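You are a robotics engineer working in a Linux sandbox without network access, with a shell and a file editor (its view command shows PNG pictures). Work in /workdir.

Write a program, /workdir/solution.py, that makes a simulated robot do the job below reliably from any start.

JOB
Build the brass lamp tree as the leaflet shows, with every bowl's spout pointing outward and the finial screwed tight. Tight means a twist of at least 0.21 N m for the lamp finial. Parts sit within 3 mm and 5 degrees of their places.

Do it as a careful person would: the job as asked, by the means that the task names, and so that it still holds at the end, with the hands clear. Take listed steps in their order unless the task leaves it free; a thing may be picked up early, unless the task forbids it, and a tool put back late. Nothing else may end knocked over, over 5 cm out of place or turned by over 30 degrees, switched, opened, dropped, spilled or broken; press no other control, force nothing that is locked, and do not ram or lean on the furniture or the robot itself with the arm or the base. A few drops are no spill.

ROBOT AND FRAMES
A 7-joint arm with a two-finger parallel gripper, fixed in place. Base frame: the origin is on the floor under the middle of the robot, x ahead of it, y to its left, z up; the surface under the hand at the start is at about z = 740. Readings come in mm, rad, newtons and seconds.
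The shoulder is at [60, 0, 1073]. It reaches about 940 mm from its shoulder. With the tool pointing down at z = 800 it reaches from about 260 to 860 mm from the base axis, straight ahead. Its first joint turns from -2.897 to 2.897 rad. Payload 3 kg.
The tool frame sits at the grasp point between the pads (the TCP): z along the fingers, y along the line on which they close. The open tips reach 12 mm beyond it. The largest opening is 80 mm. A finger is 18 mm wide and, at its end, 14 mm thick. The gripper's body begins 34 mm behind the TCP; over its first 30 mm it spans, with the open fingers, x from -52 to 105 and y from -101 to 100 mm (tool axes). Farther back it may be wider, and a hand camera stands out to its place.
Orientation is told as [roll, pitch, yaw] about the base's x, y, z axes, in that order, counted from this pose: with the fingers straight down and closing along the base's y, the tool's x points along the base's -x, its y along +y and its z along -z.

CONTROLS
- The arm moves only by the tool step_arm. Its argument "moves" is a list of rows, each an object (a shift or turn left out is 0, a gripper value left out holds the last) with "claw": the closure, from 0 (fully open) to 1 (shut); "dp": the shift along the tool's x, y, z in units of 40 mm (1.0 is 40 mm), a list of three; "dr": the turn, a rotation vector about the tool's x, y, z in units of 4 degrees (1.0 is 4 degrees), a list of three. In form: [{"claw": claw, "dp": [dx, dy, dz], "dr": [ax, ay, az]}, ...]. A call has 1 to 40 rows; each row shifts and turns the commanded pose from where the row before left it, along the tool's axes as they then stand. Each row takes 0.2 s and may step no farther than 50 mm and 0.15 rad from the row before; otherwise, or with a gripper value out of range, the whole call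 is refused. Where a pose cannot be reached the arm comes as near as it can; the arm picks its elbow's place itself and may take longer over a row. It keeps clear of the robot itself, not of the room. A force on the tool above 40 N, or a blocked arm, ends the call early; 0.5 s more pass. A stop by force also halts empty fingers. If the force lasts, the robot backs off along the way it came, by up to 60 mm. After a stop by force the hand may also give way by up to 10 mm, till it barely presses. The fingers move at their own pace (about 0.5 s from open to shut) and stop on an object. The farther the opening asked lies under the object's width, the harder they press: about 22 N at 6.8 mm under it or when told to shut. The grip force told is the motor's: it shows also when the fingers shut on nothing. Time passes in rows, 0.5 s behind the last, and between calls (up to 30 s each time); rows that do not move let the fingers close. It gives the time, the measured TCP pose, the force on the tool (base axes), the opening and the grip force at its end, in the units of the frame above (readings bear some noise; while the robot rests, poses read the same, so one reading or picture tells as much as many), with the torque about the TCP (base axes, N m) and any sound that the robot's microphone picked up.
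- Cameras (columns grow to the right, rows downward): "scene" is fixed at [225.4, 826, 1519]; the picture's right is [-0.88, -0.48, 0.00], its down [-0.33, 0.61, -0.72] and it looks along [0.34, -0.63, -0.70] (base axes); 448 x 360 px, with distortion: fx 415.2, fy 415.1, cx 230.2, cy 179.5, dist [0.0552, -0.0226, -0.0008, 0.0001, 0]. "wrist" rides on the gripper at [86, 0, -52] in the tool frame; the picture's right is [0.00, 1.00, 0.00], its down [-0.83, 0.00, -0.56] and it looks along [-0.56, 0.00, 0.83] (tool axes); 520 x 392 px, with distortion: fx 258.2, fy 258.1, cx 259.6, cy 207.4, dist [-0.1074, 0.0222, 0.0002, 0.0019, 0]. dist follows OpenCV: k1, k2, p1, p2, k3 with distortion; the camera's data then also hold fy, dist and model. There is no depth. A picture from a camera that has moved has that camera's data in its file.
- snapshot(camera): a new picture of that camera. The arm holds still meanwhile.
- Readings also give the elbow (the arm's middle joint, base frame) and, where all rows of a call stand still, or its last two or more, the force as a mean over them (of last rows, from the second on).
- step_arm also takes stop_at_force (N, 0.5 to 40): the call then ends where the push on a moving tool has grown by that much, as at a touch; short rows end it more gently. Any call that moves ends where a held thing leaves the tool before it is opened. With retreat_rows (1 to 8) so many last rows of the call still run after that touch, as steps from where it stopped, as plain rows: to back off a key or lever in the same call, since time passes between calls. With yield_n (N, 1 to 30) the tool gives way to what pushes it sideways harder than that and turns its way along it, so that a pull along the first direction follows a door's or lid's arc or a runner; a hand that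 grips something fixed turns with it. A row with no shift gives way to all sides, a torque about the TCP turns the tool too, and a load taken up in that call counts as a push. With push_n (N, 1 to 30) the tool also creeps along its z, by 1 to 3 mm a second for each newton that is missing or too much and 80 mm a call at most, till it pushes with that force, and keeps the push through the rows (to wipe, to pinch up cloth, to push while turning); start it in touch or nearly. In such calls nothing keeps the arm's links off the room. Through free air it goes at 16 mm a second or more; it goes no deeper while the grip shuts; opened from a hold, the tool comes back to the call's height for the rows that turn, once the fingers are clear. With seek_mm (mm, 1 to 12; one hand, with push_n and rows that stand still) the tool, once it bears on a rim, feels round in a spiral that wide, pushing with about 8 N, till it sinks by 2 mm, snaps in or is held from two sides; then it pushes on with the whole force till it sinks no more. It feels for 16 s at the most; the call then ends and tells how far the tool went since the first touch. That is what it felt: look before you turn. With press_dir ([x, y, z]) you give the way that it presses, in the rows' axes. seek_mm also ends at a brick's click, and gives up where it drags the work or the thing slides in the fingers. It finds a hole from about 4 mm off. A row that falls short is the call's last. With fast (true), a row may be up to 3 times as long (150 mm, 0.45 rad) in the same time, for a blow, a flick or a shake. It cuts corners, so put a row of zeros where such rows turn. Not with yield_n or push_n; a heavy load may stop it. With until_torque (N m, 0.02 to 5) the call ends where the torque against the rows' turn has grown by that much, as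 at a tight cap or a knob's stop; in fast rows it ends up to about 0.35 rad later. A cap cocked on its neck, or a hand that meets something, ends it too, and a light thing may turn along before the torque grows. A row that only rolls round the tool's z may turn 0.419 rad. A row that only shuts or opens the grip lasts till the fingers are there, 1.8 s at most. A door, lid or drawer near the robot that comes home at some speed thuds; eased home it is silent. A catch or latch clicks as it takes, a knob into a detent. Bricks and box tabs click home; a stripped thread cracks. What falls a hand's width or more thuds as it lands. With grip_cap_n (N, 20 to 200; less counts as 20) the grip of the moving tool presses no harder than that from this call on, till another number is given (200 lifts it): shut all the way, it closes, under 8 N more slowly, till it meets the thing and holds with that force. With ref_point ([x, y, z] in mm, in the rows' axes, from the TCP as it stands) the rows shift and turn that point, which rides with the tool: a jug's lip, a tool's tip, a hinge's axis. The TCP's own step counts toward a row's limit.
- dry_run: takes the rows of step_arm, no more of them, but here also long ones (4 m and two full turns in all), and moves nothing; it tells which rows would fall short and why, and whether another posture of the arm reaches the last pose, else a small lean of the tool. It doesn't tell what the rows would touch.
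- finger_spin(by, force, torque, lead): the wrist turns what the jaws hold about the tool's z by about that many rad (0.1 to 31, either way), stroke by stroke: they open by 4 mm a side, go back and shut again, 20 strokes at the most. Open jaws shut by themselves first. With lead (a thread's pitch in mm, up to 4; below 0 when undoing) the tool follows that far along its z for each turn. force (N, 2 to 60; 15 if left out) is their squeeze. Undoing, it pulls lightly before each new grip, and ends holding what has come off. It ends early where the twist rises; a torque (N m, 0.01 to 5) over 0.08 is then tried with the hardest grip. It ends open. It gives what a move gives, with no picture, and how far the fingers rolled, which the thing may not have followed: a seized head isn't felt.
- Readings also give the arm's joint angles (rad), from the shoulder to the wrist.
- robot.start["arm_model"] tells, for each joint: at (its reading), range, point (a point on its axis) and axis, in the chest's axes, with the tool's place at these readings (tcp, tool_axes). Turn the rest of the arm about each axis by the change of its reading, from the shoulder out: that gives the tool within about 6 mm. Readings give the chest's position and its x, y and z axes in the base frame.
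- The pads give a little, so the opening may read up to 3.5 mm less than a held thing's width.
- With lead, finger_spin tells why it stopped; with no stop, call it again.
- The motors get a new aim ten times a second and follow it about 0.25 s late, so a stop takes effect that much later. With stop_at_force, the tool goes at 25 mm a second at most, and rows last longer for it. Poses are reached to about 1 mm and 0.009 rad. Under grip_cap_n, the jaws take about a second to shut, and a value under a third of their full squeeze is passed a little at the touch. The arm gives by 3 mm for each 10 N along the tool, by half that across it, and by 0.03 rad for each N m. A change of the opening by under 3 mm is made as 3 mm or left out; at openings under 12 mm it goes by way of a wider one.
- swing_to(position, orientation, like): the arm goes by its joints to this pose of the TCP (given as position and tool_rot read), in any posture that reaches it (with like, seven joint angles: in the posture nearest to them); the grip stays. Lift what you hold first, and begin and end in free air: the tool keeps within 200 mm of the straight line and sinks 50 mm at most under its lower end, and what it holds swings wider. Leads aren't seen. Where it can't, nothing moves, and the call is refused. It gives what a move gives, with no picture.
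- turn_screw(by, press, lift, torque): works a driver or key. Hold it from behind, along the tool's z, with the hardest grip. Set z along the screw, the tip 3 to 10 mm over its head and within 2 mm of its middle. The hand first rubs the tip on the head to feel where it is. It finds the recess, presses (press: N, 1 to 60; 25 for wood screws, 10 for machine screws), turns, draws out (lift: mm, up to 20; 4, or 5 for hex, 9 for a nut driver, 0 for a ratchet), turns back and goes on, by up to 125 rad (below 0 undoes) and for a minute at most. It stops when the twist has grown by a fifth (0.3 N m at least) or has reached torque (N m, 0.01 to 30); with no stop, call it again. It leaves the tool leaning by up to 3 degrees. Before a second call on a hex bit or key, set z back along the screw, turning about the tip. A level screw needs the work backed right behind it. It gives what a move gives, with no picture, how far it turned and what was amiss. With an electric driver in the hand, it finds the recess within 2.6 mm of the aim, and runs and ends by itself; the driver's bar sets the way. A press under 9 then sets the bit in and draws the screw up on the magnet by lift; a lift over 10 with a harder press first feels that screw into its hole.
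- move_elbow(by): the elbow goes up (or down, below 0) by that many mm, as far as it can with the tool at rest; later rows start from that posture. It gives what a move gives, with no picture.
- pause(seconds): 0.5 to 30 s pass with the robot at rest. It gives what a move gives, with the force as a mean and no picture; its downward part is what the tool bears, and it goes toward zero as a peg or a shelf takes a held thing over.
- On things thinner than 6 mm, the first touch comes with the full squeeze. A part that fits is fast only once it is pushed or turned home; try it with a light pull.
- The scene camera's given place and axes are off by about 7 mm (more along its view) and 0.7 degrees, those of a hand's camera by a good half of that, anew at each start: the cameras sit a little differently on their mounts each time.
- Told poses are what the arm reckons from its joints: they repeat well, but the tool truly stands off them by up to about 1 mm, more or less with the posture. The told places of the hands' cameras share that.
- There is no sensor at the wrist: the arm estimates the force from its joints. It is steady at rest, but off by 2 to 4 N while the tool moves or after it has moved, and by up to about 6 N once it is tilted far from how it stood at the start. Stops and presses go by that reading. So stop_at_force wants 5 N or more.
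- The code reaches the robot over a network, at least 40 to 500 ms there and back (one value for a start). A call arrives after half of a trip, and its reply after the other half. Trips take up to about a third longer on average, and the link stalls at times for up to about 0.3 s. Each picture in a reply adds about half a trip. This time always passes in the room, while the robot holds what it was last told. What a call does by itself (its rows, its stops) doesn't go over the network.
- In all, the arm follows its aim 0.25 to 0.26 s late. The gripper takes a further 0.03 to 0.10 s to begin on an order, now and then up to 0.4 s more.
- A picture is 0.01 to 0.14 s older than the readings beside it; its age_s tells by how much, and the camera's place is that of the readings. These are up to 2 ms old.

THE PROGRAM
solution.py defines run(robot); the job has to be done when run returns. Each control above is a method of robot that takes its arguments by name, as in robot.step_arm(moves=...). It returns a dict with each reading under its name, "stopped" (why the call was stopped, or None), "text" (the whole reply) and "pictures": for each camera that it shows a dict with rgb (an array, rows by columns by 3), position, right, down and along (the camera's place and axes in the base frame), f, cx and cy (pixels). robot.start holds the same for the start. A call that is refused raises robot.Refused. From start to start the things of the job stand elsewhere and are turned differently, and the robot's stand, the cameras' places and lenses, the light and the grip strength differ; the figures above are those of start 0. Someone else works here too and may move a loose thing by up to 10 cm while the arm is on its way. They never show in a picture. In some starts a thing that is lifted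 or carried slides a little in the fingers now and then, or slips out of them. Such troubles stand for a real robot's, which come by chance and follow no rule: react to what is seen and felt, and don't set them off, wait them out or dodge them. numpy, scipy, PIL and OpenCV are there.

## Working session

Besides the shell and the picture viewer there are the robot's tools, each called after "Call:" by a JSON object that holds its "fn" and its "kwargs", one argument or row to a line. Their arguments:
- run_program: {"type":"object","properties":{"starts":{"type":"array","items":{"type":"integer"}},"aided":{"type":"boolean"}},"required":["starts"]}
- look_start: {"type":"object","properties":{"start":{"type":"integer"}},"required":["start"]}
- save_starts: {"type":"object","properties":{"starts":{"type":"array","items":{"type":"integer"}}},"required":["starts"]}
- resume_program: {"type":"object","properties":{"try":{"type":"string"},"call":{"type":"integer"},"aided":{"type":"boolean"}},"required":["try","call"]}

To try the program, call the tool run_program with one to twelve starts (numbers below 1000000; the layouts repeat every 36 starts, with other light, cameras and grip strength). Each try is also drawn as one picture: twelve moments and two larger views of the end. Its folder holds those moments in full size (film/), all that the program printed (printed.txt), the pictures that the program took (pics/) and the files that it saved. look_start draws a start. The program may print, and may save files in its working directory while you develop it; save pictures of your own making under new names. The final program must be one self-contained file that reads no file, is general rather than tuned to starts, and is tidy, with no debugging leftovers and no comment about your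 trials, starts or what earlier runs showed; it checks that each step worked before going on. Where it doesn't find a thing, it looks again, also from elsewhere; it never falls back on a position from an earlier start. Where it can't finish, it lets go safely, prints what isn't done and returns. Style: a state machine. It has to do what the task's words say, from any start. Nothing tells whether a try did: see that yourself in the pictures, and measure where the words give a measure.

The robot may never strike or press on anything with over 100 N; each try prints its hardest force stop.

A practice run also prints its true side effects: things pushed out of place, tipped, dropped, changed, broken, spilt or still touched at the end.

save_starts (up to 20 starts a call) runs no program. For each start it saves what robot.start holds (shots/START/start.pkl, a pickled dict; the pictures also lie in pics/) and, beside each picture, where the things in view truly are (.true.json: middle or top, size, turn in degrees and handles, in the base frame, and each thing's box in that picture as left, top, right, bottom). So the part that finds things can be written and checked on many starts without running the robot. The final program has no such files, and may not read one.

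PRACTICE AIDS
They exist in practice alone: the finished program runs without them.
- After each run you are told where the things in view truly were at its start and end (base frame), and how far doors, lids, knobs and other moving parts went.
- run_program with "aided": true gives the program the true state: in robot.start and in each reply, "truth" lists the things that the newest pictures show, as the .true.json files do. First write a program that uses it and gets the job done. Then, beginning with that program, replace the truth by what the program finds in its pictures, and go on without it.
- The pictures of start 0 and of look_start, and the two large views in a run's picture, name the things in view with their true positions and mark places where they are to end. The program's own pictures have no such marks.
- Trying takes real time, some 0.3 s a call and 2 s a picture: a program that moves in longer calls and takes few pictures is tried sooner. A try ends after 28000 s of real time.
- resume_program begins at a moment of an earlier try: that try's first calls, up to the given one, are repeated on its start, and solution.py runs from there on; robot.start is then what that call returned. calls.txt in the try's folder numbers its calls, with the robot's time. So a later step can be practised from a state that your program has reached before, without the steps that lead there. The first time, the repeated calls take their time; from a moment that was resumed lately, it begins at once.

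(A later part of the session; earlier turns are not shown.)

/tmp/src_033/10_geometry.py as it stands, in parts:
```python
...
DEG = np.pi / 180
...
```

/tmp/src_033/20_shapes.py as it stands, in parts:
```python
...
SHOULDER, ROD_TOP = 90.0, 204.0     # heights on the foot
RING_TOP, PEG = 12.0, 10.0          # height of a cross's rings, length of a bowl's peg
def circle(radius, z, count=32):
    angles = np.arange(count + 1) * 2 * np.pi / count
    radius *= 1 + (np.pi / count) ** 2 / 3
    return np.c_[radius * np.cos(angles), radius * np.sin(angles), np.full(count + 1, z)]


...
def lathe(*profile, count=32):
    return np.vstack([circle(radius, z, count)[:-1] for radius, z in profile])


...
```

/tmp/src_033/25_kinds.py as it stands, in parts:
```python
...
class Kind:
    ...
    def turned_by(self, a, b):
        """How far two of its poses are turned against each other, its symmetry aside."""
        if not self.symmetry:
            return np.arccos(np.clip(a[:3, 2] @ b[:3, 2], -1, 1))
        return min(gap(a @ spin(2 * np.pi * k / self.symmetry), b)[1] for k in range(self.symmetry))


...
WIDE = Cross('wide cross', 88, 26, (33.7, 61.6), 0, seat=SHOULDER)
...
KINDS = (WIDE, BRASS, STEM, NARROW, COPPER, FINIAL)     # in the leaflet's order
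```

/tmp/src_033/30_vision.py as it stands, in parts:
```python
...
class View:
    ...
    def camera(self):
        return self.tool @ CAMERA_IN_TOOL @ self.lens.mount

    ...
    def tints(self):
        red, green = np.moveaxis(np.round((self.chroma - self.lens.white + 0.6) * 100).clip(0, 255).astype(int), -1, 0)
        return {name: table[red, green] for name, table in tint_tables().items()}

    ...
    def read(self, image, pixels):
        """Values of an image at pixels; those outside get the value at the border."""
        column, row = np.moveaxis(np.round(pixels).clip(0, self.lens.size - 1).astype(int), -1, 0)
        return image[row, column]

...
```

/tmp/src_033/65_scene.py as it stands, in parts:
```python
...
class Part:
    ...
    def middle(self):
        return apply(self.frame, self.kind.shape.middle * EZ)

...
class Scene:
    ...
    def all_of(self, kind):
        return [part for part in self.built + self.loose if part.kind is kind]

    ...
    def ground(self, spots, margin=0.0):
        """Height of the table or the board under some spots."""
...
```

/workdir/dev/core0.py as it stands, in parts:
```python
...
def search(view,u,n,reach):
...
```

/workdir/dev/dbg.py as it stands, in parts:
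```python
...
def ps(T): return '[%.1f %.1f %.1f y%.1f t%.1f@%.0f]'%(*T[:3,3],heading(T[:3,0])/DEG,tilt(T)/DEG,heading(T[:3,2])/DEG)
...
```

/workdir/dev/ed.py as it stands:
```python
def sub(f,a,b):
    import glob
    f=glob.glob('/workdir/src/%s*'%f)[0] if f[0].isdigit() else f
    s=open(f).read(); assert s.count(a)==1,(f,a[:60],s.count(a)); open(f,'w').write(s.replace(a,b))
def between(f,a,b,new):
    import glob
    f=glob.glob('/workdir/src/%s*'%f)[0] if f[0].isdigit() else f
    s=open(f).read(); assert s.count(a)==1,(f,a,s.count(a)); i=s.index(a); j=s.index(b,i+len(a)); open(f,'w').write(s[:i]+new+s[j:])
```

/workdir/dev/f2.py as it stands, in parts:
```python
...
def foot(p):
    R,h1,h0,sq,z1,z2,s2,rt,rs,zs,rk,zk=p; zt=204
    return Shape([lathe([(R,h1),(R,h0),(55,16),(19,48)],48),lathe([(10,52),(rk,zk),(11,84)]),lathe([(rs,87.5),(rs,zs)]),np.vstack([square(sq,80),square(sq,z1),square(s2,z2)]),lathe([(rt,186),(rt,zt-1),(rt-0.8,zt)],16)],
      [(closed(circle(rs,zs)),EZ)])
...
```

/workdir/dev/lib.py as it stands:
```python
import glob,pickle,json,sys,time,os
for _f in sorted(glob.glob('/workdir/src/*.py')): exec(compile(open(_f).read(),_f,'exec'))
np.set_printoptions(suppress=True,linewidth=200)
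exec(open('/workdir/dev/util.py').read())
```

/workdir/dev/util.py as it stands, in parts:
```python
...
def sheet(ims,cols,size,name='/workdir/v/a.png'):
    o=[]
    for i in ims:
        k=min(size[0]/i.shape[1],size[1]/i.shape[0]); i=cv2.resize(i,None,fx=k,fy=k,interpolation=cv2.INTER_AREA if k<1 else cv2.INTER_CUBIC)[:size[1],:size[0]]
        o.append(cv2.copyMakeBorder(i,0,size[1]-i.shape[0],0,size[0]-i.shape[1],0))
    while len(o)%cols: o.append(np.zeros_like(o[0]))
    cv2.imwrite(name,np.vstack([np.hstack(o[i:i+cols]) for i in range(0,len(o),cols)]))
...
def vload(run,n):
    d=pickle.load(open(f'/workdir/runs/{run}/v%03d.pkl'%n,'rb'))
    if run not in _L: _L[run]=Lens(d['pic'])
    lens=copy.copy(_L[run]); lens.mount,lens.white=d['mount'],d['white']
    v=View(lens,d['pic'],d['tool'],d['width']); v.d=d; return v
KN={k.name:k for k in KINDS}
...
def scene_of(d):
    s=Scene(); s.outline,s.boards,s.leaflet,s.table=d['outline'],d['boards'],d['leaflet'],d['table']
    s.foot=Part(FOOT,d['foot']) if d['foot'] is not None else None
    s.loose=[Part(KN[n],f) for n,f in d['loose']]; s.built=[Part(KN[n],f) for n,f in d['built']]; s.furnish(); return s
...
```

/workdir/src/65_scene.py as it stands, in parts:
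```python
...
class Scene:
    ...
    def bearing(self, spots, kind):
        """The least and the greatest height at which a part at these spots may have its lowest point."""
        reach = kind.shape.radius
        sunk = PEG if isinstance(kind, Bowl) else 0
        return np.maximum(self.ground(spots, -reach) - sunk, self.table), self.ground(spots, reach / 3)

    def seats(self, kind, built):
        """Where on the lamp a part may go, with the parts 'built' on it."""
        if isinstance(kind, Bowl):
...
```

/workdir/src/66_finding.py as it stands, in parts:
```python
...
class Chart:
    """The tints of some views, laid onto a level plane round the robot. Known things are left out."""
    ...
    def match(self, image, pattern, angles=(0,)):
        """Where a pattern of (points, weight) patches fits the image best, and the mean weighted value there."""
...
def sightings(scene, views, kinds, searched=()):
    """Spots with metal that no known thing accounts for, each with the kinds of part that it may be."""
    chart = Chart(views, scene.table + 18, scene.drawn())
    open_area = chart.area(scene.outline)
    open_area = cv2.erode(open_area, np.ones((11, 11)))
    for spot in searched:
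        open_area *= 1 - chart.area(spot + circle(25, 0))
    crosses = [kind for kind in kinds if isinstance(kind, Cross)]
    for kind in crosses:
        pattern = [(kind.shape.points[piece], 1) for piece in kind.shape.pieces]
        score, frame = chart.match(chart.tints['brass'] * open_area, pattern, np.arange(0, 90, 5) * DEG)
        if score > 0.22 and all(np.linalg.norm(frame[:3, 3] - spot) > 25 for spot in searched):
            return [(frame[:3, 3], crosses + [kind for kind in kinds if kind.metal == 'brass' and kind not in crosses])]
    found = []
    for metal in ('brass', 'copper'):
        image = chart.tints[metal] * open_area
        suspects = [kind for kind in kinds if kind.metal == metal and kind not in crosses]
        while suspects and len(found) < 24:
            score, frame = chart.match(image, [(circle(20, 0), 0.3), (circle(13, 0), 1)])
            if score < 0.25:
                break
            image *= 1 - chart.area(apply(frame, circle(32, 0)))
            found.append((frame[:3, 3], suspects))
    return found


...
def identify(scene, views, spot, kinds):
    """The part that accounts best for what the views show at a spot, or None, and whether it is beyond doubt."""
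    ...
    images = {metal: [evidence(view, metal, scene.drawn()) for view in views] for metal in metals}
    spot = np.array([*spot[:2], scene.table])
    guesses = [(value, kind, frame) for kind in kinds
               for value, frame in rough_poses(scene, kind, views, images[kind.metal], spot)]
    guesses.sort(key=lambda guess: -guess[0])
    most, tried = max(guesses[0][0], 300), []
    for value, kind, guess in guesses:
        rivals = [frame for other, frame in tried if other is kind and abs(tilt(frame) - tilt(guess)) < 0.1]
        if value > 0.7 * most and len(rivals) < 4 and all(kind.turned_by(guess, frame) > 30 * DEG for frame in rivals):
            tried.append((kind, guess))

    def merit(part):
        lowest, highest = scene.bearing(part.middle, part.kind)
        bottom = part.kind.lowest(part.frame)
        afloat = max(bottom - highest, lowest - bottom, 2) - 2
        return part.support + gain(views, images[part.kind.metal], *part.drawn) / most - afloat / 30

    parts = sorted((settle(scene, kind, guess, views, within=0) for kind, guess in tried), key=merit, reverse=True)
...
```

Call:
{"fn": "run_program", "kwargs": {
  "starts": [348,337,330,327,335,339],
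  "aided": true
}}

```text
start 348: the program ran to its end; ended at 554 s after 319 calls; force stops 0; side effects: none; picture: runs/035_start348/film.png
truly, at the start (base frame, mm): lamp tree foot middle [627.0, 83.0, 842.0], turned 50.0 degrees; brass lamp bowl middle [562.0, 416.0, 759.0], turned -104.0 degrees; brass lamp bowl middle [366.0, 427.0, 753.0], turned -113.0 degrees; brass lamp bowl middle [561.0, 531.0, 751.0], turned 109.0 degrees; brass lamp bowl middle [421.0, 241.0, 753.0], turned 137.0 degrees; copper lamp bowl middle [418.0, -79.0, 753.0], turned 164.0 degrees; copper lamp bowl middle [466.0, -261.0, 753.0], turned 121.0 degrees; copper lamp bowl middle [509.0, -101.0, 750.0], turned 157.0 degrees; copper lamp bowl middle [460.0, -371.0, 753.0], turned 169.0 degrees; wide lamp cross middle [730.0, 448.0, 769.0], turned -166.0 degrees; lamp stem middle [708.0, -68.0, 765.0], turned 142.0 degrees; narrow lamp cross middle [718.0, -395.0, 763.0], turned 153.0 degrees; lamp finial middle [795.0, 133.0, 754.0], turned -77.0 degrees; copper bowl board middle [661.0, -241.0, 748.0], turned -88.0 degrees
truly, at the end (base frame, mm): lamp tree foot middle [611.0, 150.0, 842.0], turned 48.0 degrees; brass lamp bowl middle [562.0, 416.0, 759.0], turned -104.0 degrees; brass lamp bowl middle [366.0, 427.0, 753.0], turned -113.0 degrees; brass lamp bowl middle [561.0, 531.0, 751.0], turned 109.0 degrees; brass lamp bowl middle [421.0, 241.0, 753.0], turned 137.0 degrees; copper lamp bowl middle [418.0, -79.0, 753.0], turned 164.0 degrees; copper lamp bowl middle [466.0, -261.0, 753.0], turned 121.0 degrees; copper lamp bowl middle [509.0, -101.0, 750.0], turned 157.0 degrees; copper lamp bowl middle [460.0, -371.0, 753.0], turned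 169.0 degrees; wide lamp cross middle [612.0, 150.0, 843.0], turned 48.0 degrees; lamp stem middle [708.0, -68.0, 765.0], turned 142.0 degrees; narrow lamp cross middle [718.0, -395.0, 763.0], turned 153.0 degrees; lamp finial middle [390.0, 38.0, 755.0], turned 51.0 degrees; brass bowl board middle [656.0, 380.0, 748.0], turned -90.0 degrees; lamp tree leaflet middle [947.0, 15.0, 873.0], turned -93.0 degrees; copper bowl board middle [661.0, -241.0, 748.0], turned -88.0 degrees
forced put
clock 553 {'survey': 3, 'examine': 15, 'pick': 3, 'adjust': 0, 'recover': 2}

start 337: the program ran to its end; ended at 1102 s after 625 calls; force stops 0; side effects: none; picture: runs/035_start337/film.png
truly, at the start (base frame, mm): lamp tree foot middle [608.0, 64.0, 842.0], turned 23.0 degrees; brass lamp bowl middle [519.0, 380.0, 759.0], turned -102.0 degrees; brass lamp bowl middle [444.0, 359.0, 753.0], turned -85.0 degrees; brass lamp bowl middle [355.0, 395.0, 753.0], turned 47.0 degrees; brass lamp bowl middle [524.0, 234.0, 759.0], turned -67.0 degrees; copper lamp bowl middle [408.0, -138.0, 753.0], turned 121.0 degrees; copper lamp bowl middle [350.0, -260.0, 753.0], turned 5.0 degrees; copper lamp bowl middle [536.0, -78.0, 753.0], turned -93.0 degrees; copper lamp bowl middle [284.0, -166.0, 753.0], turned -160.0 degrees; wide lamp cross middle [708.0, 402.0, 769.0], turned -89.0 degrees; lamp stem middle [774.0, -144.0, 756.0], turned 92.0 degrees; narrow lamp cross middle [743.0, -287.0, 768.0], turned 100.0 degrees; lamp finial middle [593.0, -135.0, 768.0], turned -114.0 degrees; brass bowl board middle [614.0, 346.0, 748.0], turned -88.0 degrees
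truly, at the end (base frame, mm): lamp tree foot middle [608.0, 63.0, 842.0], turned 23.0 degrees; brass lamp bowl middle [519.0, 380.0, 759.0], turned -102.0 degrees; brass lamp bowl middle [444.0, 359.0, 753.0], turned -85.0 degrees; brass lamp bowl middle [355.0, 395.0, 753.0], turned 47.0 degrees; brass lamp bowl middle [524.0, 234.0, 759.0], turned -67.0 degrees; copper lamp bowl middle [334.0, -146.0, 753.0], turned 56.0 degrees; copper lamp bowl middle [350.0, -260.0, 753.0], turned 5.0 degrees; copper lamp bowl middle [536.0, -78.0, 753.0], turned -93.0 degrees; copper lamp bowl middle [284.0, -166.0, 753.0], turned -160.0 degrees; wide lamp cross middle [641.0, 118.0, 769.0], turned 116.0 degrees; lamp stem middle [774.0, -144.0, 756.0], turned 92.0 degrees; narrow lamp cross middle [743.0, -287.0, 768.0], turned 100.0 degrees; lamp finial middle [593.0, -135.0, 768.0], turned -114.0 degrees; lamp tree leaflet middle [902.0, 24.0, 873.0], turned -90.0 degrees; brass bowl board middle [614.0, 346.0, 748.0], turned -88.0 degrees; copper bowl board middle [605.0, -235.0, 748.0], turned -90.0 degrees
forced foot
Not finished: gave up finding all parts.
Not mounted: 1 x wide cross, 4 x brass bowl, 1 x stem, 1 x narrow cross, 4 x copper bowl, 1 x finial
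The finial is not screwed tight.
clock 1102 {'survey': 10, 'examine': 23, 'pick': 1, 'adjust': 0, 'recover': 1}

start 330: the program ran to its end; ended at 682 s after 358 calls; force stops 0; side effects: none; picture: runs/035_start330/film.png
truly, at the start (base frame, mm): lamp tree foot middle [630.0, 134.0, 842.0], turned 138.0 degrees; brass lamp bowl middle [360.0, 374.0, 753.0], turned 158.0 degrees; brass lamp bowl middle [393.0, 256.0, 753.0], turned 39.0 degrees; brass lamp bowl middle [367.0, 459.0, 753.0], turned 178.0 degrees; brass lamp bowl middle [511.0, 305.0, 759.0], turned -69.0 degrees; copper lamp bowl middle [492.0, 12.0, 753.0], turned 64.0 degrees; copper lamp bowl middle [432.0, -123.0, 753.0], turned 86.0 degrees; copper lamp bowl middle [346.0, -62.0, 753.0], turned 37.0 degrees; copper lamp bowl middle [536.0, -225.0, 759.0], turned 85.0 degrees; wide lamp cross middle [655.0, 395.0, 769.0], turned -45.0 degrees; lamp stem middle [641.0, -81.0, 781.0], turned 129.0 degrees; narrow lamp cross middle [722.0, -336.0, 767.0], turned -119.0 degrees; lamp finial middle [711.0, -29.0, 752.0], turned 138.0 degrees; brass bowl board middle [605.0, 415.0, 748.0], turned -90.0 degrees
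truly, at the end (base frame, mm): lamp tree foot middle [630.0, 134.0, 842.0], turned 138.0 degrees; brass lamp bowl middle [360.0, 374.0, 753.0], turned 158.0 degrees; brass lamp bowl middle [393.0, 256.0, 753.0], turned 39.0 degrees; brass lamp bowl middle [367.0, 459.0, 753.0], turned 178.0 degrees; brass lamp bowl middle [511.0, 306.0, 759.0], turned -69.0 degrees; copper lamp bowl middle [382.0, 121.0, 752.0], turned 71.0 degrees; copper lamp bowl middle [432.0, -123.0, 753.0], turned 86.0 degrees; copper lamp bowl middle [346.0, -62.0, 753.0], turned 37.0 degrees; copper lamp bowl middle [536.0, -225.0, 759.0], turned 85.0 degrees; wide lamp cross middle [630.0, 135.0, 843.0], turned 138.0 degrees; lamp stem middle [641.0, -81.0, 781.0], turned 129.0 degrees; narrow lamp cross middle [722.0, -336.0, 767.0], turned -119.0 degrees; lamp finial middle [376.0, -352.0, 752.0], turned -135.0 degrees; lamp tree leaflet middle [894.0, 65.0, 873.0], turned -88.0 degrees; brass bowl board middle [605.0, 415.0, 748.0], turned -90.0 degrees; copper bowl board middle [623.0, -190.0, 748.0], turned -90.0 degrees
forced put
clock 681 {'survey': 2, 'examine': 19, 'pick': 4, 'adjust': 0, 'recover': 1}

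start 327: the program ran to its end; ended at 546 s after 287 calls; force stops 0; side effects: none; picture: runs/035_start327/film.png
truly, at the start (base frame, mm): lamp tree foot middle [562.0, -7.0, 842.0], turned 20.0 degrees; brass lamp bowl middle [374.0, 255.0, 753.0], turned 65.0 degrees; brass lamp bowl middle [519.0, 279.0, 759.0], turned 85.0 degrees; brass lamp bowl middle [450.0, 407.0, 749.0], turned -170.0 degrees; brass lamp bowl middle [511.0, 206.0, 759.0], turned -69.0 degrees; copper lamp bowl middle [385.0, -136.0, 753.0], turned -170.0 degrees; copper lamp bowl middle [512.0, -394.0, 759.0], turned -69.0 degrees; copper lamp bowl middle [388.0, -278.0, 753.0], turned -64.0 degrees; copper lamp bowl middle [323.0, -313.0, 753.0], turned -20.0 degrees; wide lamp cross middle [655.0, 295.0, 769.0], turned -45.0 degrees; lamp stem middle [703.0, -128.0, 765.0], turned 62.0 degrees; narrow lamp cross middle [664.0, -433.0, 766.0], turned 71.0 degrees; lamp finial middle [738.0, 40.0, 754.0], turned -152.0 degrees; copper bowl board middle [605.0, -285.0, 748.0], turned -90.0 degrees
truly, at the end (base frame, mm): lamp tree foot middle [562.0, -7.0, 842.0], turned 20.0 degrees; brass lamp bowl middle [374.0, 255.0, 753.0], turned 65.0 degrees; brass lamp bowl middle [519.0, 279.0, 759.0], turned 85.0 degrees; brass lamp bowl middle [450.0, 407.0, 749.0], turned -170.0 degrees; brass lamp bowl middle [511.0, 206.0, 759.0], turned -69.0 degrees; copper lamp bowl middle [385.0, -136.0, 753.0], turned -170.0 degrees; copper lamp bowl middle [388.0, -278.0, 753.0], turned -64.0 degrees; copper lamp bowl middle [323.0, -313.0, 753.0], turned -20.0 degrees; wide lamp cross middle [561.0, -7.0, 843.0], turned 110.0 degrees; lamp stem middle [703.0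, -128.0, 765.0], turned 62.0 degrees; lamp finial middle [319.0, 390.0, 755.0], turned -51.0 degrees; copper bowl board middle [605.0, -285.0, 748.0], turned -90.0 degrees; lamp tree leaflet middle [886.0, 72.0, 873.0], turned -89.0 degrees; brass bowl board middle [605.0, 315.0, 748.0], turned -90.0 degrees
forced foot
clock 545 {'survey': 2, 'examine': 17, 'pick': 3, 'adjust': 0, 'recover': 1}

start 335: the program ran to its end; ended at 495 s after 241 calls; force stops 0; side effects: none; picture: runs/035_start335/film.png
truly, at the start (base frame, mm): lamp tree foot middle [687.0, 160.0, 842.0], turned 82.0 degrees; brass lamp bowl middle [488.0, 312.0, 753.0], turned -110.0 degrees; brass lamp bowl middle [619.0, 379.0, 759.0], turned 85.0 degrees; brass lamp bowl middle [436.0, 488.0, 753.0], turned 86.0 degrees; brass lamp bowl middle [611.0, 305.0, 759.0], turned -69.0 degrees; copper lamp bowl middle [635.0, -23.0, 753.0], turned 177.0 degrees; copper lamp bowl middle [561.0, -345.0, 753.0], turned 16.0 degrees; copper lamp bowl middle [473.0, -48.0, 753.0], turned -66.0 degrees; copper lamp bowl middle [397.0, -196.0, 753.0], turned -35.0 degrees; wide lamp cross middle [781.0, 463.0, 769.0], turned -94.0 degrees; lamp stem middle [782.0, -10.0, 765.0], turned -137.0 degrees; narrow lamp cross middle [749.0, -340.0, 765.0], turned -147.0 degrees; lamp finial middle [821.0, -98.0, 768.0], turned -133.0 degrees; brass bowl board middle [705.0, 415.0, 748.0], turned -90.0 degrees
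truly, at the end (base frame, mm): lamp tree foot middle [687.0, 160.0, 842.0], turned 82.0 degrees; brass lamp bowl middle [488.0, 312.0, 753.0], turned -110.0 degrees; brass lamp bowl middle [619.0, 379.0, 759.0], turned 85.0 degrees; brass lamp bowl middle [436.0, 488.0, 753.0], turned 86.0 degrees; brass lamp bowl middle [611.0, 305.0, 759.0], turned -69.0 degrees; copper lamp bowl middle [635.0, -23.0, 753.0], turned 177.0 degrees; copper lamp bowl middle [561.0, -345.0, 753.0], turned 16.0 degrees; copper lamp bowl middle [473.0, -48.0, 753.0], turned -66.0 degrees; copper lamp bowl middle [397.0, -196.0, 753.0], turned -35.0 degrees; wide lamp cross middle [687.0, 160.0, 843.0], turned 172.0 degrees; lamp stem middle [782.0, -10.0, 765.0], turned -137.0 degrees; narrow lamp cross middle [749.0, -340.0, 765.0], turned -147.0 degrees; lamp finial middle [821.0, -98.0, 768.0], turned -133.0 degrees; brass bowl board middle [705.0, 415.0, 748.0], turned -90.0 degrees; lamp tree leaflet middle [992.0, 84.0, 873.0], turned -93.0 degrees; copper bowl board middle [705.0, -185.0, 748.0], turned -90.0 degrees
forced put
clock 494 {'survey': 2, 'examine': 15, 'pick': 2, 'adjust': 0, 'recover': 1}

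start 339: the program ran to its end; ended at 708 s after 370 calls; force stops 0; side effects: none; picture: runs/035_start339/film.png
truly, at the start (base frame, mm): lamp tree foot middle [609.0, 113.0, 842.0], turned 74.0 degrees; brass lamp bowl middle [330.0, 334.0, 753.0], turned -51.0 degrees; brass lamp bowl middle [391.0, 413.0, 753.0], turned -107.0 degrees; brass lamp bowl middle [515.0, 525.0, 759.0], turned -79.0 degrees; brass lamp bowl middle [431.0, 291.0, 753.0], turned 53.0 degrees; copper lamp bowl middle [507.0, -24.0, 753.0], turned -116.0 degrees; copper lamp bowl middle [438.0, -196.0, 748.0], turned -98.0 degrees; copper lamp bowl middle [512.0, -148.0, 759.0], turned -104.0 degrees; copper lamp bowl middle [418.0, -307.0, 753.0], turned 112.0 degrees; wide lamp cross middle [644.0, 370.0, 769.0], turned 1.0 degrees; lamp stem middle [737.0, -57.0, 781.0], turned 167.0 degrees; narrow lamp cross middle [697.0, -337.0, 765.0], turned -142.0 degrees; lamp finial middle [732.0, 157.0, 754.0], turned -91.0 degrees; brass bowl board middle [615.0, 423.0, 748.0], turned -87.0 degrees
truly, at the end (base frame, mm): lamp tree foot middle [609.0, 113.0, 842.0], turned 74.0 degrees; brass lamp bowl middle [330.0, 334.0, 753.0], turned -51.0 degrees; brass lamp bowl middle [391.0, 413.0, 753.0], turned -107.0 degrees; brass lamp bowl middle [515.0, 525.0, 759.0], turned -79.0 degrees; brass lamp bowl middle [431.0, 291.0, 753.0], turned 53.0 degrees; copper lamp bowl middle [507.0, -24.0, 753.0], turned -116.0 degrees; copper lamp bowl middle [438.0, -196.0, 748.0], turned -98.0 degrees; copper lamp bowl middle [512.0, -148.0, 759.0], turned -104.0 degrees; copper lamp bowl middle [418.0, -307.0, 753.0], turned 112.0 degrees; wide lamp cross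 middle [609.0, 113.0, 843.0], turned -17.0 degrees; lamp stem middle [737.0, -57.0, 781.0], turned 167.0 degrees; narrow lamp cross middle [697.0, -337.0, 765.0], turned -142.0 degrees; lamp finial middle [352.0, 189.0, 755.0], turned -110.0 degrees; lamp tree leaflet middle [892.0, 188.0, 873.0], turned -88.0 degrees; copper bowl board middle [605.0, -185.0, 748.0], turned -90.0 degrees; brass bowl board middle [615.0, 423.0, 748.0], turned -87.0 degrees
forced foot
clock 707 {'survey': 4, 'examine': 17, 'pick': 3, 'adjust': 0, 'recover': 1}
```

```bash
cd /workdir; for s in 337 339; do sed -n '/FORCED/,$p' runs/035_start$s/log.txt | grep -v " rod " | cut -c1-130 | head -22; echo; done; grep -A14 FORCED runs/035_start348/log.txt | grep -v " rod "| cut -c1-130;  grep '!!' runs/035_start348/log.txt; cd dev; python - <<'E'
from lib import *
import re
L=open('../runs/035_start337/log.txt').read().split('FORCED')[1]
a=int(re.search(r'sight_foot v(\d+)',L).group(1))
sheet([vload('035_start337',n).rgb[:,:,::-1].astype(np.uint8) for n in (a-4,a,a+1)],3,(520,390))
E
```

```text
FORCED foot
     STOP step_arm c231 stopped in row 33: touch [0.9, 1.9, 0.3]
 456 c232 recover v cpu0 
 481 c234 survey v67-73 cpu6 
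 528 c255 sight_foot v74-81 cpu2 [608.6 64.4 740.0 y22.5 t0.0@0]
 528 c281 examine v cpu1 -
 528 c281 choose v cpu2 
 560 c281 survey v82-88 cpu5 
 607 c304 sight_foot v89-96 cpu2 [608.6 64.5 740.3 y22.3 t0.0@0]
 607 c330 examine v cpu1 -
 607 c330 choose v cpu2 
 640 c330 survey v97-103 cpu6 
 688 c353 sight_foot v104-111 cpu2 [608.6 64.6 740.3 y22.7 t0.0@0]
 688 c379 examine v cpu1 -
 688 c379 choose v cpu2 
 719 c379 survey v112-118 cpu7 
 768 c402 sight_foot v119-126 cpu2 [608.8 64.4 740.1 y22.7 t0.0@0]
 768 c428 examine v cpu1 -
 768 c428 choose v cpu2 
 803 c428 survey v127-133 cpu7 
 851 c451 sight_foot v134-141 cpu2 [608.6 64.5 740.2 y22.6 t0.0@0]
 851 c477 examine v cpu1 -

FORCED foot
     STOP step_arm c190 stopped in row 14: touch [-3.2, 0.5, -3.2]
 394 c191 recover v cpu0 
 421 c192 survey v51-57 cpu5 
 467 c213 sight_foot v58-65 cpu2 [608.7 113.7 739.7 y74.4 t0.0@0]
 467 c237 examine v cpu1 -
 498 c237 survey v66-72 cpu6 
 544 c259 sight_foot v73-80 cpu2 [608.7 113.5 739.8 y73.7 t0.0@0]
 544 c284 examine v cpu1 -
 544 c284 choose v cpu3 
 577 c284 survey v81-87 cpu6 
 623 c306 sight_foot v88-95 cpu2 [608.8 113.5 739.5 y74.0 t0.0@0]
 643 c330 examine v96-98 cpu3 wide cross [581.3 171.5 750.2 y65.6 t7.9@110] s0.41
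 643 c341 examine v cpu0 -
 643 c341 choose v cpu6  wide cross [581.3 171.5 750.2 y65.6 t7.9@110] cost 3.7 L57/0 w26 own 1.2 to lamp
       settle v99 wide cross d[-0.6 -0.3  0.1] r[-3.6  1.7  0.2] s0.51
       feel v100 d[-0.8 -0.3  1.6] r[ 0.2 -0.1  0.6] s0.48
 668 c341 pick v99-100 cpu2  w 27.6 F37
 676 c351 carry v cpu0  [608.8 113.5 829.5 y-16.0 t0.0@0] L47/2 slide 6 cost 0.0
       feel v101 d[-0.1  0.   0.1] r[-0.  -0.3 -0. ] s0.48
       base v101 foot d[ 0.1  0.1 -0. ] r[-0.  0.  0.] s0.56
 679 c354 aim v101-101 cpu2  [608.8 113.5 829.5 y-16.0 t0.0@25]

FORCED put
     STOP step_arm c231 stopped in row 29: touch [0.1, 1.5, -3.3]
 410 c225 recover v cpu0 
 435 c233 survey v64-70 cpu5 
 475 c254 sight_foot v71-78 cpu2 [611.4 149.1 740.2 y48.4 t0.0@0]
 483 c279 examine v79-80 cpu2 wide cross [730.1 447.5 756.7 y13.8 t0.0@147] s0.64
 483 c285 examine v cpu0 -
 483 c285 choose v cpu5  wide cross [730.1 447.5 756.7 y13.8 t0.0@147] cost 3.2 L50/0 w26 own 1.2 to lamp
       settle v81 wide cross d[0.3 0.2 0.7] r[-0.  0. -0.] s0.54
       feel v82 d[-0.7  0.4 -0. ] r[-0.1  0.   0.1] s0.52
 509 c285 pick v81-82 cpu2  w 27.2 F39
  44 c28 sight_foot !! Trouble('the foot is not where it was')
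```

View /workdir/v/a.png

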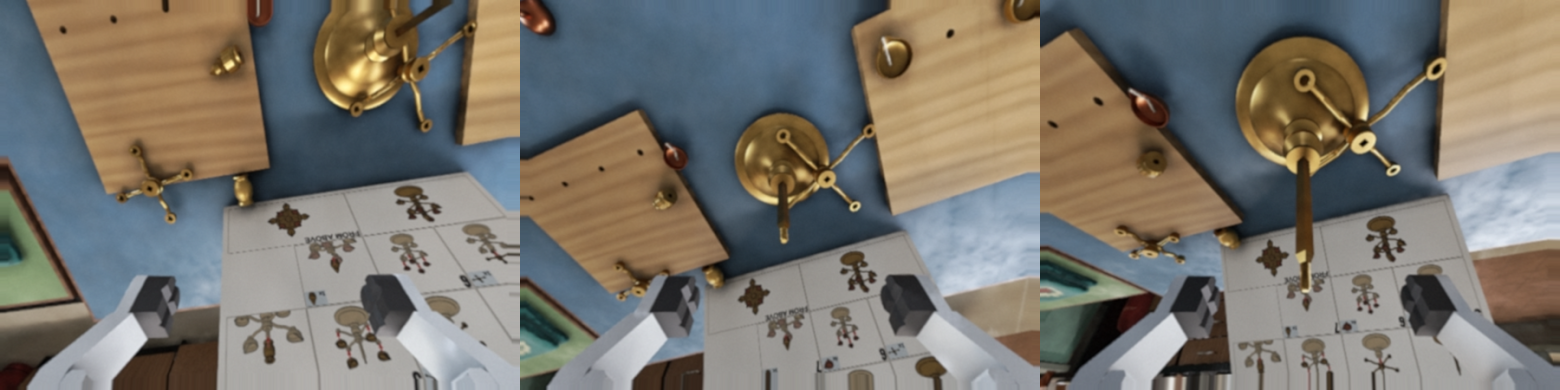

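```bash
cd /workdir; python - <<'E'
exec(open('dev/ed.py').read())
sub('66','''    """Spots with metal that no known thing accounts for, each with the kinds of part that it may be."""
''','''    """Spots with metal that no known thing accounts for, each with the kinds of part that it may be.
    A cross that lies partly on the foot shows only faintly; such a spot comes last."""
''')
sub('66','''    crosses = [kind for kind in kinds if isinstance(kind, Cross)]
    for kind in crosses:
''','''    crosses, found, faint = [kind for kind in kinds if isinstance(kind, Cross)], [], []
    for kind in crosses:
''')
sub('66','''        if score > 0.22 and all(np.linalg.norm(frame[:3, 3] - spot) > 25 for spot in searched):
            return [(frame[:3, 3], crosses + [kind for kind in kinds if kind.metal == 'brass' and kind not in crosses])]
    found = []
''','''        if score > 0.08 and all(np.linalg.norm(frame[:3, 3] - spot) > 25 for spot in searched):
            suspects = crosses + [kind for kind in kinds if kind.metal == 'brass' and kind not in crosses]
            if score > 0.22:
                return [(frame[:3, 3], suspects)]
            faint.append((frame[:3, 3], suspects))
''')
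sub('66','''            found.append((frame[:3, 3], suspects))
    return found
''','''            found.append((frame[:3, 3], suspects))
    return found or faint
''')
E
cd dev; cat > q3.py <<'E'
from lib import *
import re
_m=Chart.match
def m(s,im,p,a=(0,)):
    r=_m(s,im,p,a)
    if len(a)>1: print(' score %.2f'%r[0],r[1][:2,3],end=' ')
    return r
Chart.match=m
for run in ('035_start337','035_start339','035_start327'):
    L=open('../runs/%s/log.txt'%run).read().split('FORCED')[1]
    for k,(a,b) in enumerate(re.findall(r'survey v(\d+)-(\d+)',L)[:4]):
        a,b=int(a),int(b); vs=[vload(run,n) for n in range(a,b+1)]; nx=vload(run,b+5); sc=scene_of(nx.d['scene'])
        f=sightings(sc,vs,[WIDE]); t=[t for t in nx.d['truth'] if t['name']=='wide lamp cross']
        print(run,len(f),t and (t[0]['centre'],t[0]['yaw'],t[0]['tilt']))
        if f and k<2:
            vv=[vload(run,n) for n in (b+1,b+2,b+3)]; p,sure=identify(sc,vv,*f[0]); print('   ->',p and (ps(p.frame),p.middle.round(0),round(p.support,2)),sure)
E
python q3.py; grep -n -A32 "^class Cross" ../src/25_kinds.py
```

```text
 score 0.19 [642. 120.] 035_start337 1 ([641.0, 118.0, 769.0], 116.0, 11)
   -> None False
 score 0.19 [642. 120.] 035_start337 1 ([641.0, 118.0, 769.0], 116.0, 11)
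   -> None False
 score 0.21 [642. 120.] 035_start337 1 ([641.0, 118.0, 769.0], 116.0, 11)
 score 0.17 [645. 117.] 035_start337 1 ([641.0, 118.0, 769.0], 116.0, 11)
 score 0.19 [579. 171.] 035_start339 1 ([581.0, 174.0, 767.0], 66.0, 11)
   -> ('[581.5 171.6 753.8 yaw 65.7 tilt 11.3@110]', array([581., 174., 767.]), np.float64(0.7)) True
 score 0.20 [582. 171.] 035_start339 1 ([581.0, 174.0, 767.0], 66.0, 11)
   -> ('[581.9 171.5 753.4 yaw 65.5 tilt 11.4@112]', array([581., 174., 766.]), np.float64(0.64)) True
 score 0.24 [579. 174.] 035_start339 1 ([581.0, 174.0, 767.0], 66.0, 11)
 score 0.24 [597.  45.] 035_start327 1 ([598.0, 49.0, 767.0], -161.0, 12)
   -> ('[597.2 46.0 754.8 yaw 19.1 tilt 12.3@65]', array([598.,  49., 768.]), np.float64(0.64)) True
83:class Cross(Kind):
84-    def __init__(self, name, span, height, bends, hole_turn, seat):
85-        leans = (-25, -12, 0, 15, 30, 40, 45, 50, 55)
86-        holds = grasps(20, 28, range(45, 360, 90), leans) + grasps(height + 1, 26, range(0, 360, 15), leans, cost=1.2)
87-        super().__init__(name, cross_shape(span, height, bends, hole_turn), holds, height - 4, symmetry=4, seat=seat)
88-        self.span, self.hole_turn, reach = span, hole_turn, span + 9
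89-        self.boxes = np.array([[(-reach, -9, 0), (reach, 9, RING_TOP)], [(-9, -reach, 0), (9, reach, RING_TOP)],
90-                               [(-13, -13, 0), (13, 13, height)]])
91-
92-
93-class Bowl(Kind):
94-    def __init__(self, metal, radii, spout, tipped, cross):
95-        shape, holds = BowlShape(radii, spout), []
96-        for side in range(0, 360, 10):
97-            upright, on_spout = pinch(shape, hand(EZ * 22, side * DEG)), min((wrap(side, 180) / 52) ** 4, 2.5)
98-            holds += [Grasp(shifted(hold.tool, upright.tool[:3, 3]), hold.width,
99-                            hold.cost + on_spout + (hold.tool[:2, 2] ** 2).sum())
100-                      for hold in grasps(0, upright.width, [side], range(-60, 61, 10), (0, 4))]
101-        super().__init__(metal + ' bowl', shape, holds, 22, (0, tipped, 88, 180), 1, metal, 4, RING_TOP - PEG)
102-        self.cross = cross
103-        self.peg_holds = [Grasp(hand(EZ * 3.5, side * DEG, lean * DEG) @ pose((-6 * np.sign(lean), 0, -9)), 8, 0)
104-                          for side in range(0, 360, 15) for lean in (-130, -125, -120, 140, 145, 150)]
105-        self.steep_peg_holds = grasps(3.5, 8, range(0, 360, 10), (165, 180, 195), (9,))
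106-
107-
108-FOOT = Kind('foot', FOOT_SHAPE, [], 0, symmetry=4)
109-WIDE = Cross('wide cross', 88, 26, (33.7, 61.6), 0, seat=SHOULDER)
110-BRASS = Bowl('brass', (8.4, 14.2, 18.5, 20.2, 20.7, 20.7), 8, 43, WIDE)
111-STEM = Kind('stem', stem_shape(), grasps(25, 32, range(0, 360, 15), range(-140, 141, 10), (0, 4)),
112-            25, (0, 90), seat=116)
113-NARROW = Cross('narrow cross', 60, 24, (25.6, 41), np.pi / 4, seat=166)
114-COPPER = Bowl('copper', (7.9, 12.1, 15.1, 17.1, 17.4, 17.2), 7.1, 50, NARROW)
115-FINIAL = Kind('finial', finial_shape(), grasps(15, 29, range(0, 360, 15), range(-140, 141, 5), (0, 4, 7)),
```

```bash
cd /workdir/dev; cat > q4.py <<'E'
from lib import *
import re
_s=settle
def settle(sc,k,g,v,*a,**kw):
    p=_s(sc,k,g,v,*a,**kw); print('     settle',ps(g),'->',ps(p.frame),'%.2f'%p.support); return p
_r=rough_poses
def rough_poses(*a):
    r=_r(*a); print('     rough',[(int(x),ps(T)) for x,T in r[:2]]); return r
run='035_start337'
L=open('../runs/%s/log.txt'%run).read().split('FORCED')[1]
for k,(a,b) in enumerate(re.findall(r'survey v(\d+)-(\d+)',L)[:2]):
    a,b=int(a),int(b); nx=vload(run,b+5); sc=scene_of(nx.d['scene'])
    for ns in ((1,2),(1,3),(1,4),(1,2,3)):
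        vv=[vload(run,b+n) for n in ns]; print(ns,[ (v.camera[:3,3]-[641,118,760]).round(0) for v in vv]); identify(sc,vv,np.array([642,120,758.]),[WIDE])
E
python q4.py 2>&1 | cut -c1-170
```

```text
(1, 2) [array([-136.,  -19.,  327.]), array([-147.,  -14.,  231.])]
(1, 3) [array([-136.,  -19.,  327.]), array([-122., -133.,  230.])]
(1, 4) [array([-136.,  -19.,  327.]), array([  -7., -171.,  231.])]
(1, 2, 3) [array([-136.,  -19.,  327.]), array([-147.,  -14.,  231.]), array([-122., -133.,  230.])]
(1, 2) [array([-118.,   15.,  328.]), array([-127.,   22.,  231.])]
(1, 3) [array([-118.,   15.,  328.]), array([-145.,  -98.,  232.])]
(1, 4) [array([-118.,   15.,  328.]), array([ -50., -172.,  232.])]
(1, 2, 3) [array([-118.,   15.,  328.]), array([-127.,   22.,  231.]), array([-145.,  -98.,  232.])]
```

```bash
cd /workdir/dev; sed -i "s/^run='035_start337'/import lib; lib.settle,lib.rough_poses=settle,rough_poses\nrun='035_start337'/; s/for ns in ((1,2),(1,3),(1,4),(1,2,3))/for ns in ((1,3),(1,4))/; s/print(ns,.*vv\]); /print(ns); /" q4.py; python q4.py 2>&1 | cut -c1-170
```

```text
(1, 3)
     rough [(-91, '[646.0 122.0 740.0 yaw 25.0 tilt 0.0@0]'), (-270, '[650.0 122.0 740.0 yaw 30.0 tilt 0.0@0]')]
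(1, 4)
     rough [(146, '[642.0 122.0 740.0 yaw 25.0 tilt 0.0@0]'), (-37, '[636.0 126.0 740.0 yaw 20.0 tilt 0.0@0]')]
(1, 3)
     rough [(-429, '[646.0 120.0 740.3 yaw 25.0 tilt 0.0@0]'), (-624, '[638.0 122.0 740.3 yaw 20.0 tilt 0.0@0]')]
(1, 4)
     rough [(184, '[644.0 122.0 740.3 yaw 25.0 tilt 0.0@0]'), (6, '[636.0 122.0 740.3 yaw 20.0 tilt 0.0@0]')]
```

```bash
cd /workdir; grep -n "73\b" src/*.py | cut -c1-140; python - <<'E'
exec(open('dev/ed.py').read())
sub('65','''        sunk = PEG if isinstance(kind, Bowl) else 0
        return np.maximum(self.ground(spots, -reach) - sunk, self.table), self.ground(spots, reach / 3)
''','''        sunk = PEG if isinstance(kind, Bowl) else 0
        on_foot = np.linalg.norm((spots - self.foot.middle)[..., :2], axis=-1) < FOOT_RADIUS + reach / 3
        return (np.maximum(self.ground(spots, -reach) - sunk, self.table),
                np.maximum(self.ground(spots, reach / 3), self.table + 16 * on_foot))
''')
E
sed -n '/^SHOULDER\|^PEG\|^ROD_TOP\|^FINIAL_/p' src/*.py; grep -n -B1 -A6 "^FOOT_SHAPE" src/20_shapes.py
```

```text
src/20_shapes.py:76:    base = [lathe((73.1, 7.3), (73.1, 8.3), (55, 16), (19, 48), count=48), lathe((10, 52), (19, 74), (11, 84)),
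src/66_finding.py:59:    score, foot = chart.match((tints['brass'] - tints['cloth'] - tints['wood']) * on_table, [(circle(73, 0), 1)])
SHOULDER, ROD_TOP = 90.0, 204.0     # heights on the foot
FINIAL_HOME = FINIAL.seat - FINIAL_TURNS * THREAD_PITCH     # its height once it is screwed down
161-
162:FOOT_SHAPE = foot_shape()
163-
164-
```

```bash
cd /workdir; python - <<'E'
exec(open('dev/ed.py').read())
sub('20',"SHOULDER, ROD_TOP = 90.0, 204.0     # heights on the foot\n","SHOULDER, ROD_TOP = 90.0, 204.0     # heights on the foot\nFOOT_RADIUS = 73.1\n")
sub('20',"    base = [lathe((73.1, 7.3), (73.1, 8.3), (55, 16), (19, 48), count=48), lathe((10, 52), (19, 74), (11, 84)),\n","    base = [lathe((FOOT_RADIUS, 7.3), (FOOT_RADIUS, 8.3), (55, 16), (19, 48), count=48),\n            lathe((10, 52), (19, 74), (11, 84)),\n")
sub('66',"""    score, foot = chart.match((tints['brass'] - tints['cloth'] - tints['wood']) * on_table, [(circle(73, 0), 1)])
""","""    brass = (tints['brass'] - tints['cloth'] - tints['wood']) * on_table
    score, foot = chart.match(brass, [(circle(FOOT_RADIUS, 0), 1)])
""")
E
sed -n 74,84p src/20_shapes.py; cd dev; python q4.py 2>&1 | cut -c1-170
```

```text
def foot_shape():
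    rod = rod_shape(SHOULDER)
    base = [lathe((FOOT_RADIUS, 7.3), (FOOT_RADIUS, 8.3), (55, 16), (19, 48), count=48),
            lathe((10, 52), (19, 74), (11, 84)),
            lathe((15, 87.5), (15, SHOULDER)), cuboid((-4, -4, 84), (4, 4, SHOULDER + 3))]
    return Shape(base + [rod.points[piece] for piece in rod.pieces], rod.creases + [(circle(15, SHOULDER), EZ)])


def cross_shape(span, height, bends, hole_turn):
    pieces = [lathe((13.1, 0), (13.1, height), count=24), lathe((13, 10), (14.3, 12), (13, 14), count=24)]
(1, 3)
     rough [(-61, '[640.0 118.0 751.0 yaw 25.0 tilt 0.0@0]'), (-135, '[644.0 118.0 751.0 yaw 30.0 tilt 0.0@0]')]
(1, 4)
     rough [(246, '[642.0 120.0 746.0 yaw 25.0 tilt 0.0@0]'), (79, '[636.0 122.0 746.0 yaw 20.0 tilt 0.0@0]')]
     settle [642.0 120.0 746.0 yaw 25.0 tilt 0.0@0] -> [640.7 117.6 756.7 yaw 24.7 tilt 10.8@55] 0.60
     settle [640.7 117.6 756.7 yaw 24.7 tilt 10.8@55] -> [640.8 117.6 756.7 yaw 24.7 tilt 10.8@54] 0.59
(1, 3)
     rough [(-322, '[640.0 120.0 751.3 yaw 25.0 tilt 0.0@0]'), (-461, '[644.0 118.0 751.3 yaw 30.0 tilt 0.0@0]')]
(1, 4)
     rough [(444, '[642.0 118.0 751.3 yaw 25.0 tilt 0.0@0]'), (162, '[644.0 118.0 751.3 yaw 30.0 tilt 0.0@0]')]
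     settle [642.0 118.0 751.3 yaw 25.0 tilt 0.0@0] -> [640.8 117.4 756.8 yaw 24.7 tilt 10.9@56] 0.64
     settle [640.8 117.4 756.8 yaw 24.7 tilt 10.9@56] -> [640.8 117.4 756.9 yaw 24.7 tilt 10.9@56] 0.64
```

```bash
cd /workdir; python - <<'E'
exec(open('dev/ed.py').read())
sub('66','''        if value > 0.7 * most and len(rivals) < 4 and all(kind.turned_by(guess, frame) > 30 * DEG for frame in rivals):
''','''        likely = value > 0.7 * most or isinstance(kind, Cross) and not rivals   # a tilted cross matches no rest well
        if likely and len(rivals) < 4 and all(kind.turned_by(guess, frame) > 30 * DEG for frame in rivals):
''')
E
awk 'length>120' src/*.py; cd dev; python q4.py 2>&1 | grep -v rough | cut -c1-170; cat > q5.py <<'E'
# replays every examine of earlier runs with the present code and compares the result
from lib import *
import re
bad=n=0
for d in sys.argv[1:]:
    run=os.path.basename(d); L=open(d+'/log.txt').read()
    m=re.search(r'survey v(\d+)-(\d+)',L); sv=None
    for a,b,name,x,y in re.findall(r'examine v(\d+)-(\d+) cpu\d+ (\w+ cross) \[(\S+) (\S+)',L)+[r for r in re.findall(r'examine v(\d+)-(\d+) cpu\d+ ([a-z ]+) \[(\S+) (\S+)',L) if 'cross' not in r[2]][:3]:
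        vs=[vload(run,k) for k in range(int(a),int(b)+1)]; sc=scene_of(vs[0].d['scene'])
        wanted=[k for k in KINDS if len(sc.all_of(k))<k.count and k.metal==KN[name].metal]
        if 'cross' not in name: wanted=[k for k in wanted if not isinstance(k,Cross)]
        old=[f for nm,f in vload(run,int(b)+1).d['scene']['loose'] if abs(f[0,3]-float(x))+abs(f[1,3]-float(y))<.3]
        if not old: continue
        o=Part(KN[name],old[0]); p,sure=identify(sc,vs,o.middle+[2,-2,0],wanted); n+=1
        if not p or p.kind is not o.kind or np.linalg.norm(p.middle-o.middle)>2: bad+=1; print(run,a,name,ps(o.frame),p and (p.kind.name,ps(p.frame),p.support))
print(n,'replayed',bad,'differ')
E
(timeout 500 python q5.py ../runs/033_start2[56]* > /tmp/q5a 2>&1 &) ; timeout 500 python q5.py ../runs/033_start2[78]* ../runs/032_start2[12][0-9]; sleep 20; cat /tmp/q5a
```

```text
(1, 3)
     settle [640.0 118.0 751.0 yaw 25.0 tilt 0.0@0] -> [643.8 118.5 750.0 yaw 25.2 tilt 7.5@45] 0.44
     settle [643.8 118.5 750.0 yaw 25.2 tilt 7.5@45] -> [641.3 117.8 756.3 yaw 24.7 tilt 10.6@57] 0.62
(1, 4)
     settle [642.0 120.0 746.0 yaw 25.0 tilt 0.0@0] -> [640.7 117.6 756.7 yaw 24.7 tilt 10.8@55] 0.60
     settle [640.7 117.6 756.7 yaw 24.7 tilt 10.8@55] -> [640.8 117.6 756.7 yaw 24.7 tilt 10.8@54] 0.59
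(1, 3)
     settle [640.0 120.0 751.3 yaw 25.0 tilt 0.0@0] -> [640.9 117.5 756.9 yaw 24.7 tilt 10.9@56] 0.64
     settle [640.9 117.5 756.9 yaw 24.7 tilt 10.9@56] -> [640.9 117.5 756.9 yaw 24.7 tilt 10.9@56] 0.64
(1, 4)
     settle [642.0 118.0 751.3 yaw 25.0 tilt 0.0@0] -> [640.8 117.4 756.8 yaw 24.7 tilt 10.9@56] 0.64
     settle [640.8 117.4 756.8 yaw 24.7 tilt 10.9@56] -> [640.8 117.4 756.9 yaw 24.7 tilt 10.9@56] 0.64
61 replayed 0 differ
40 replayed 0 differ
```

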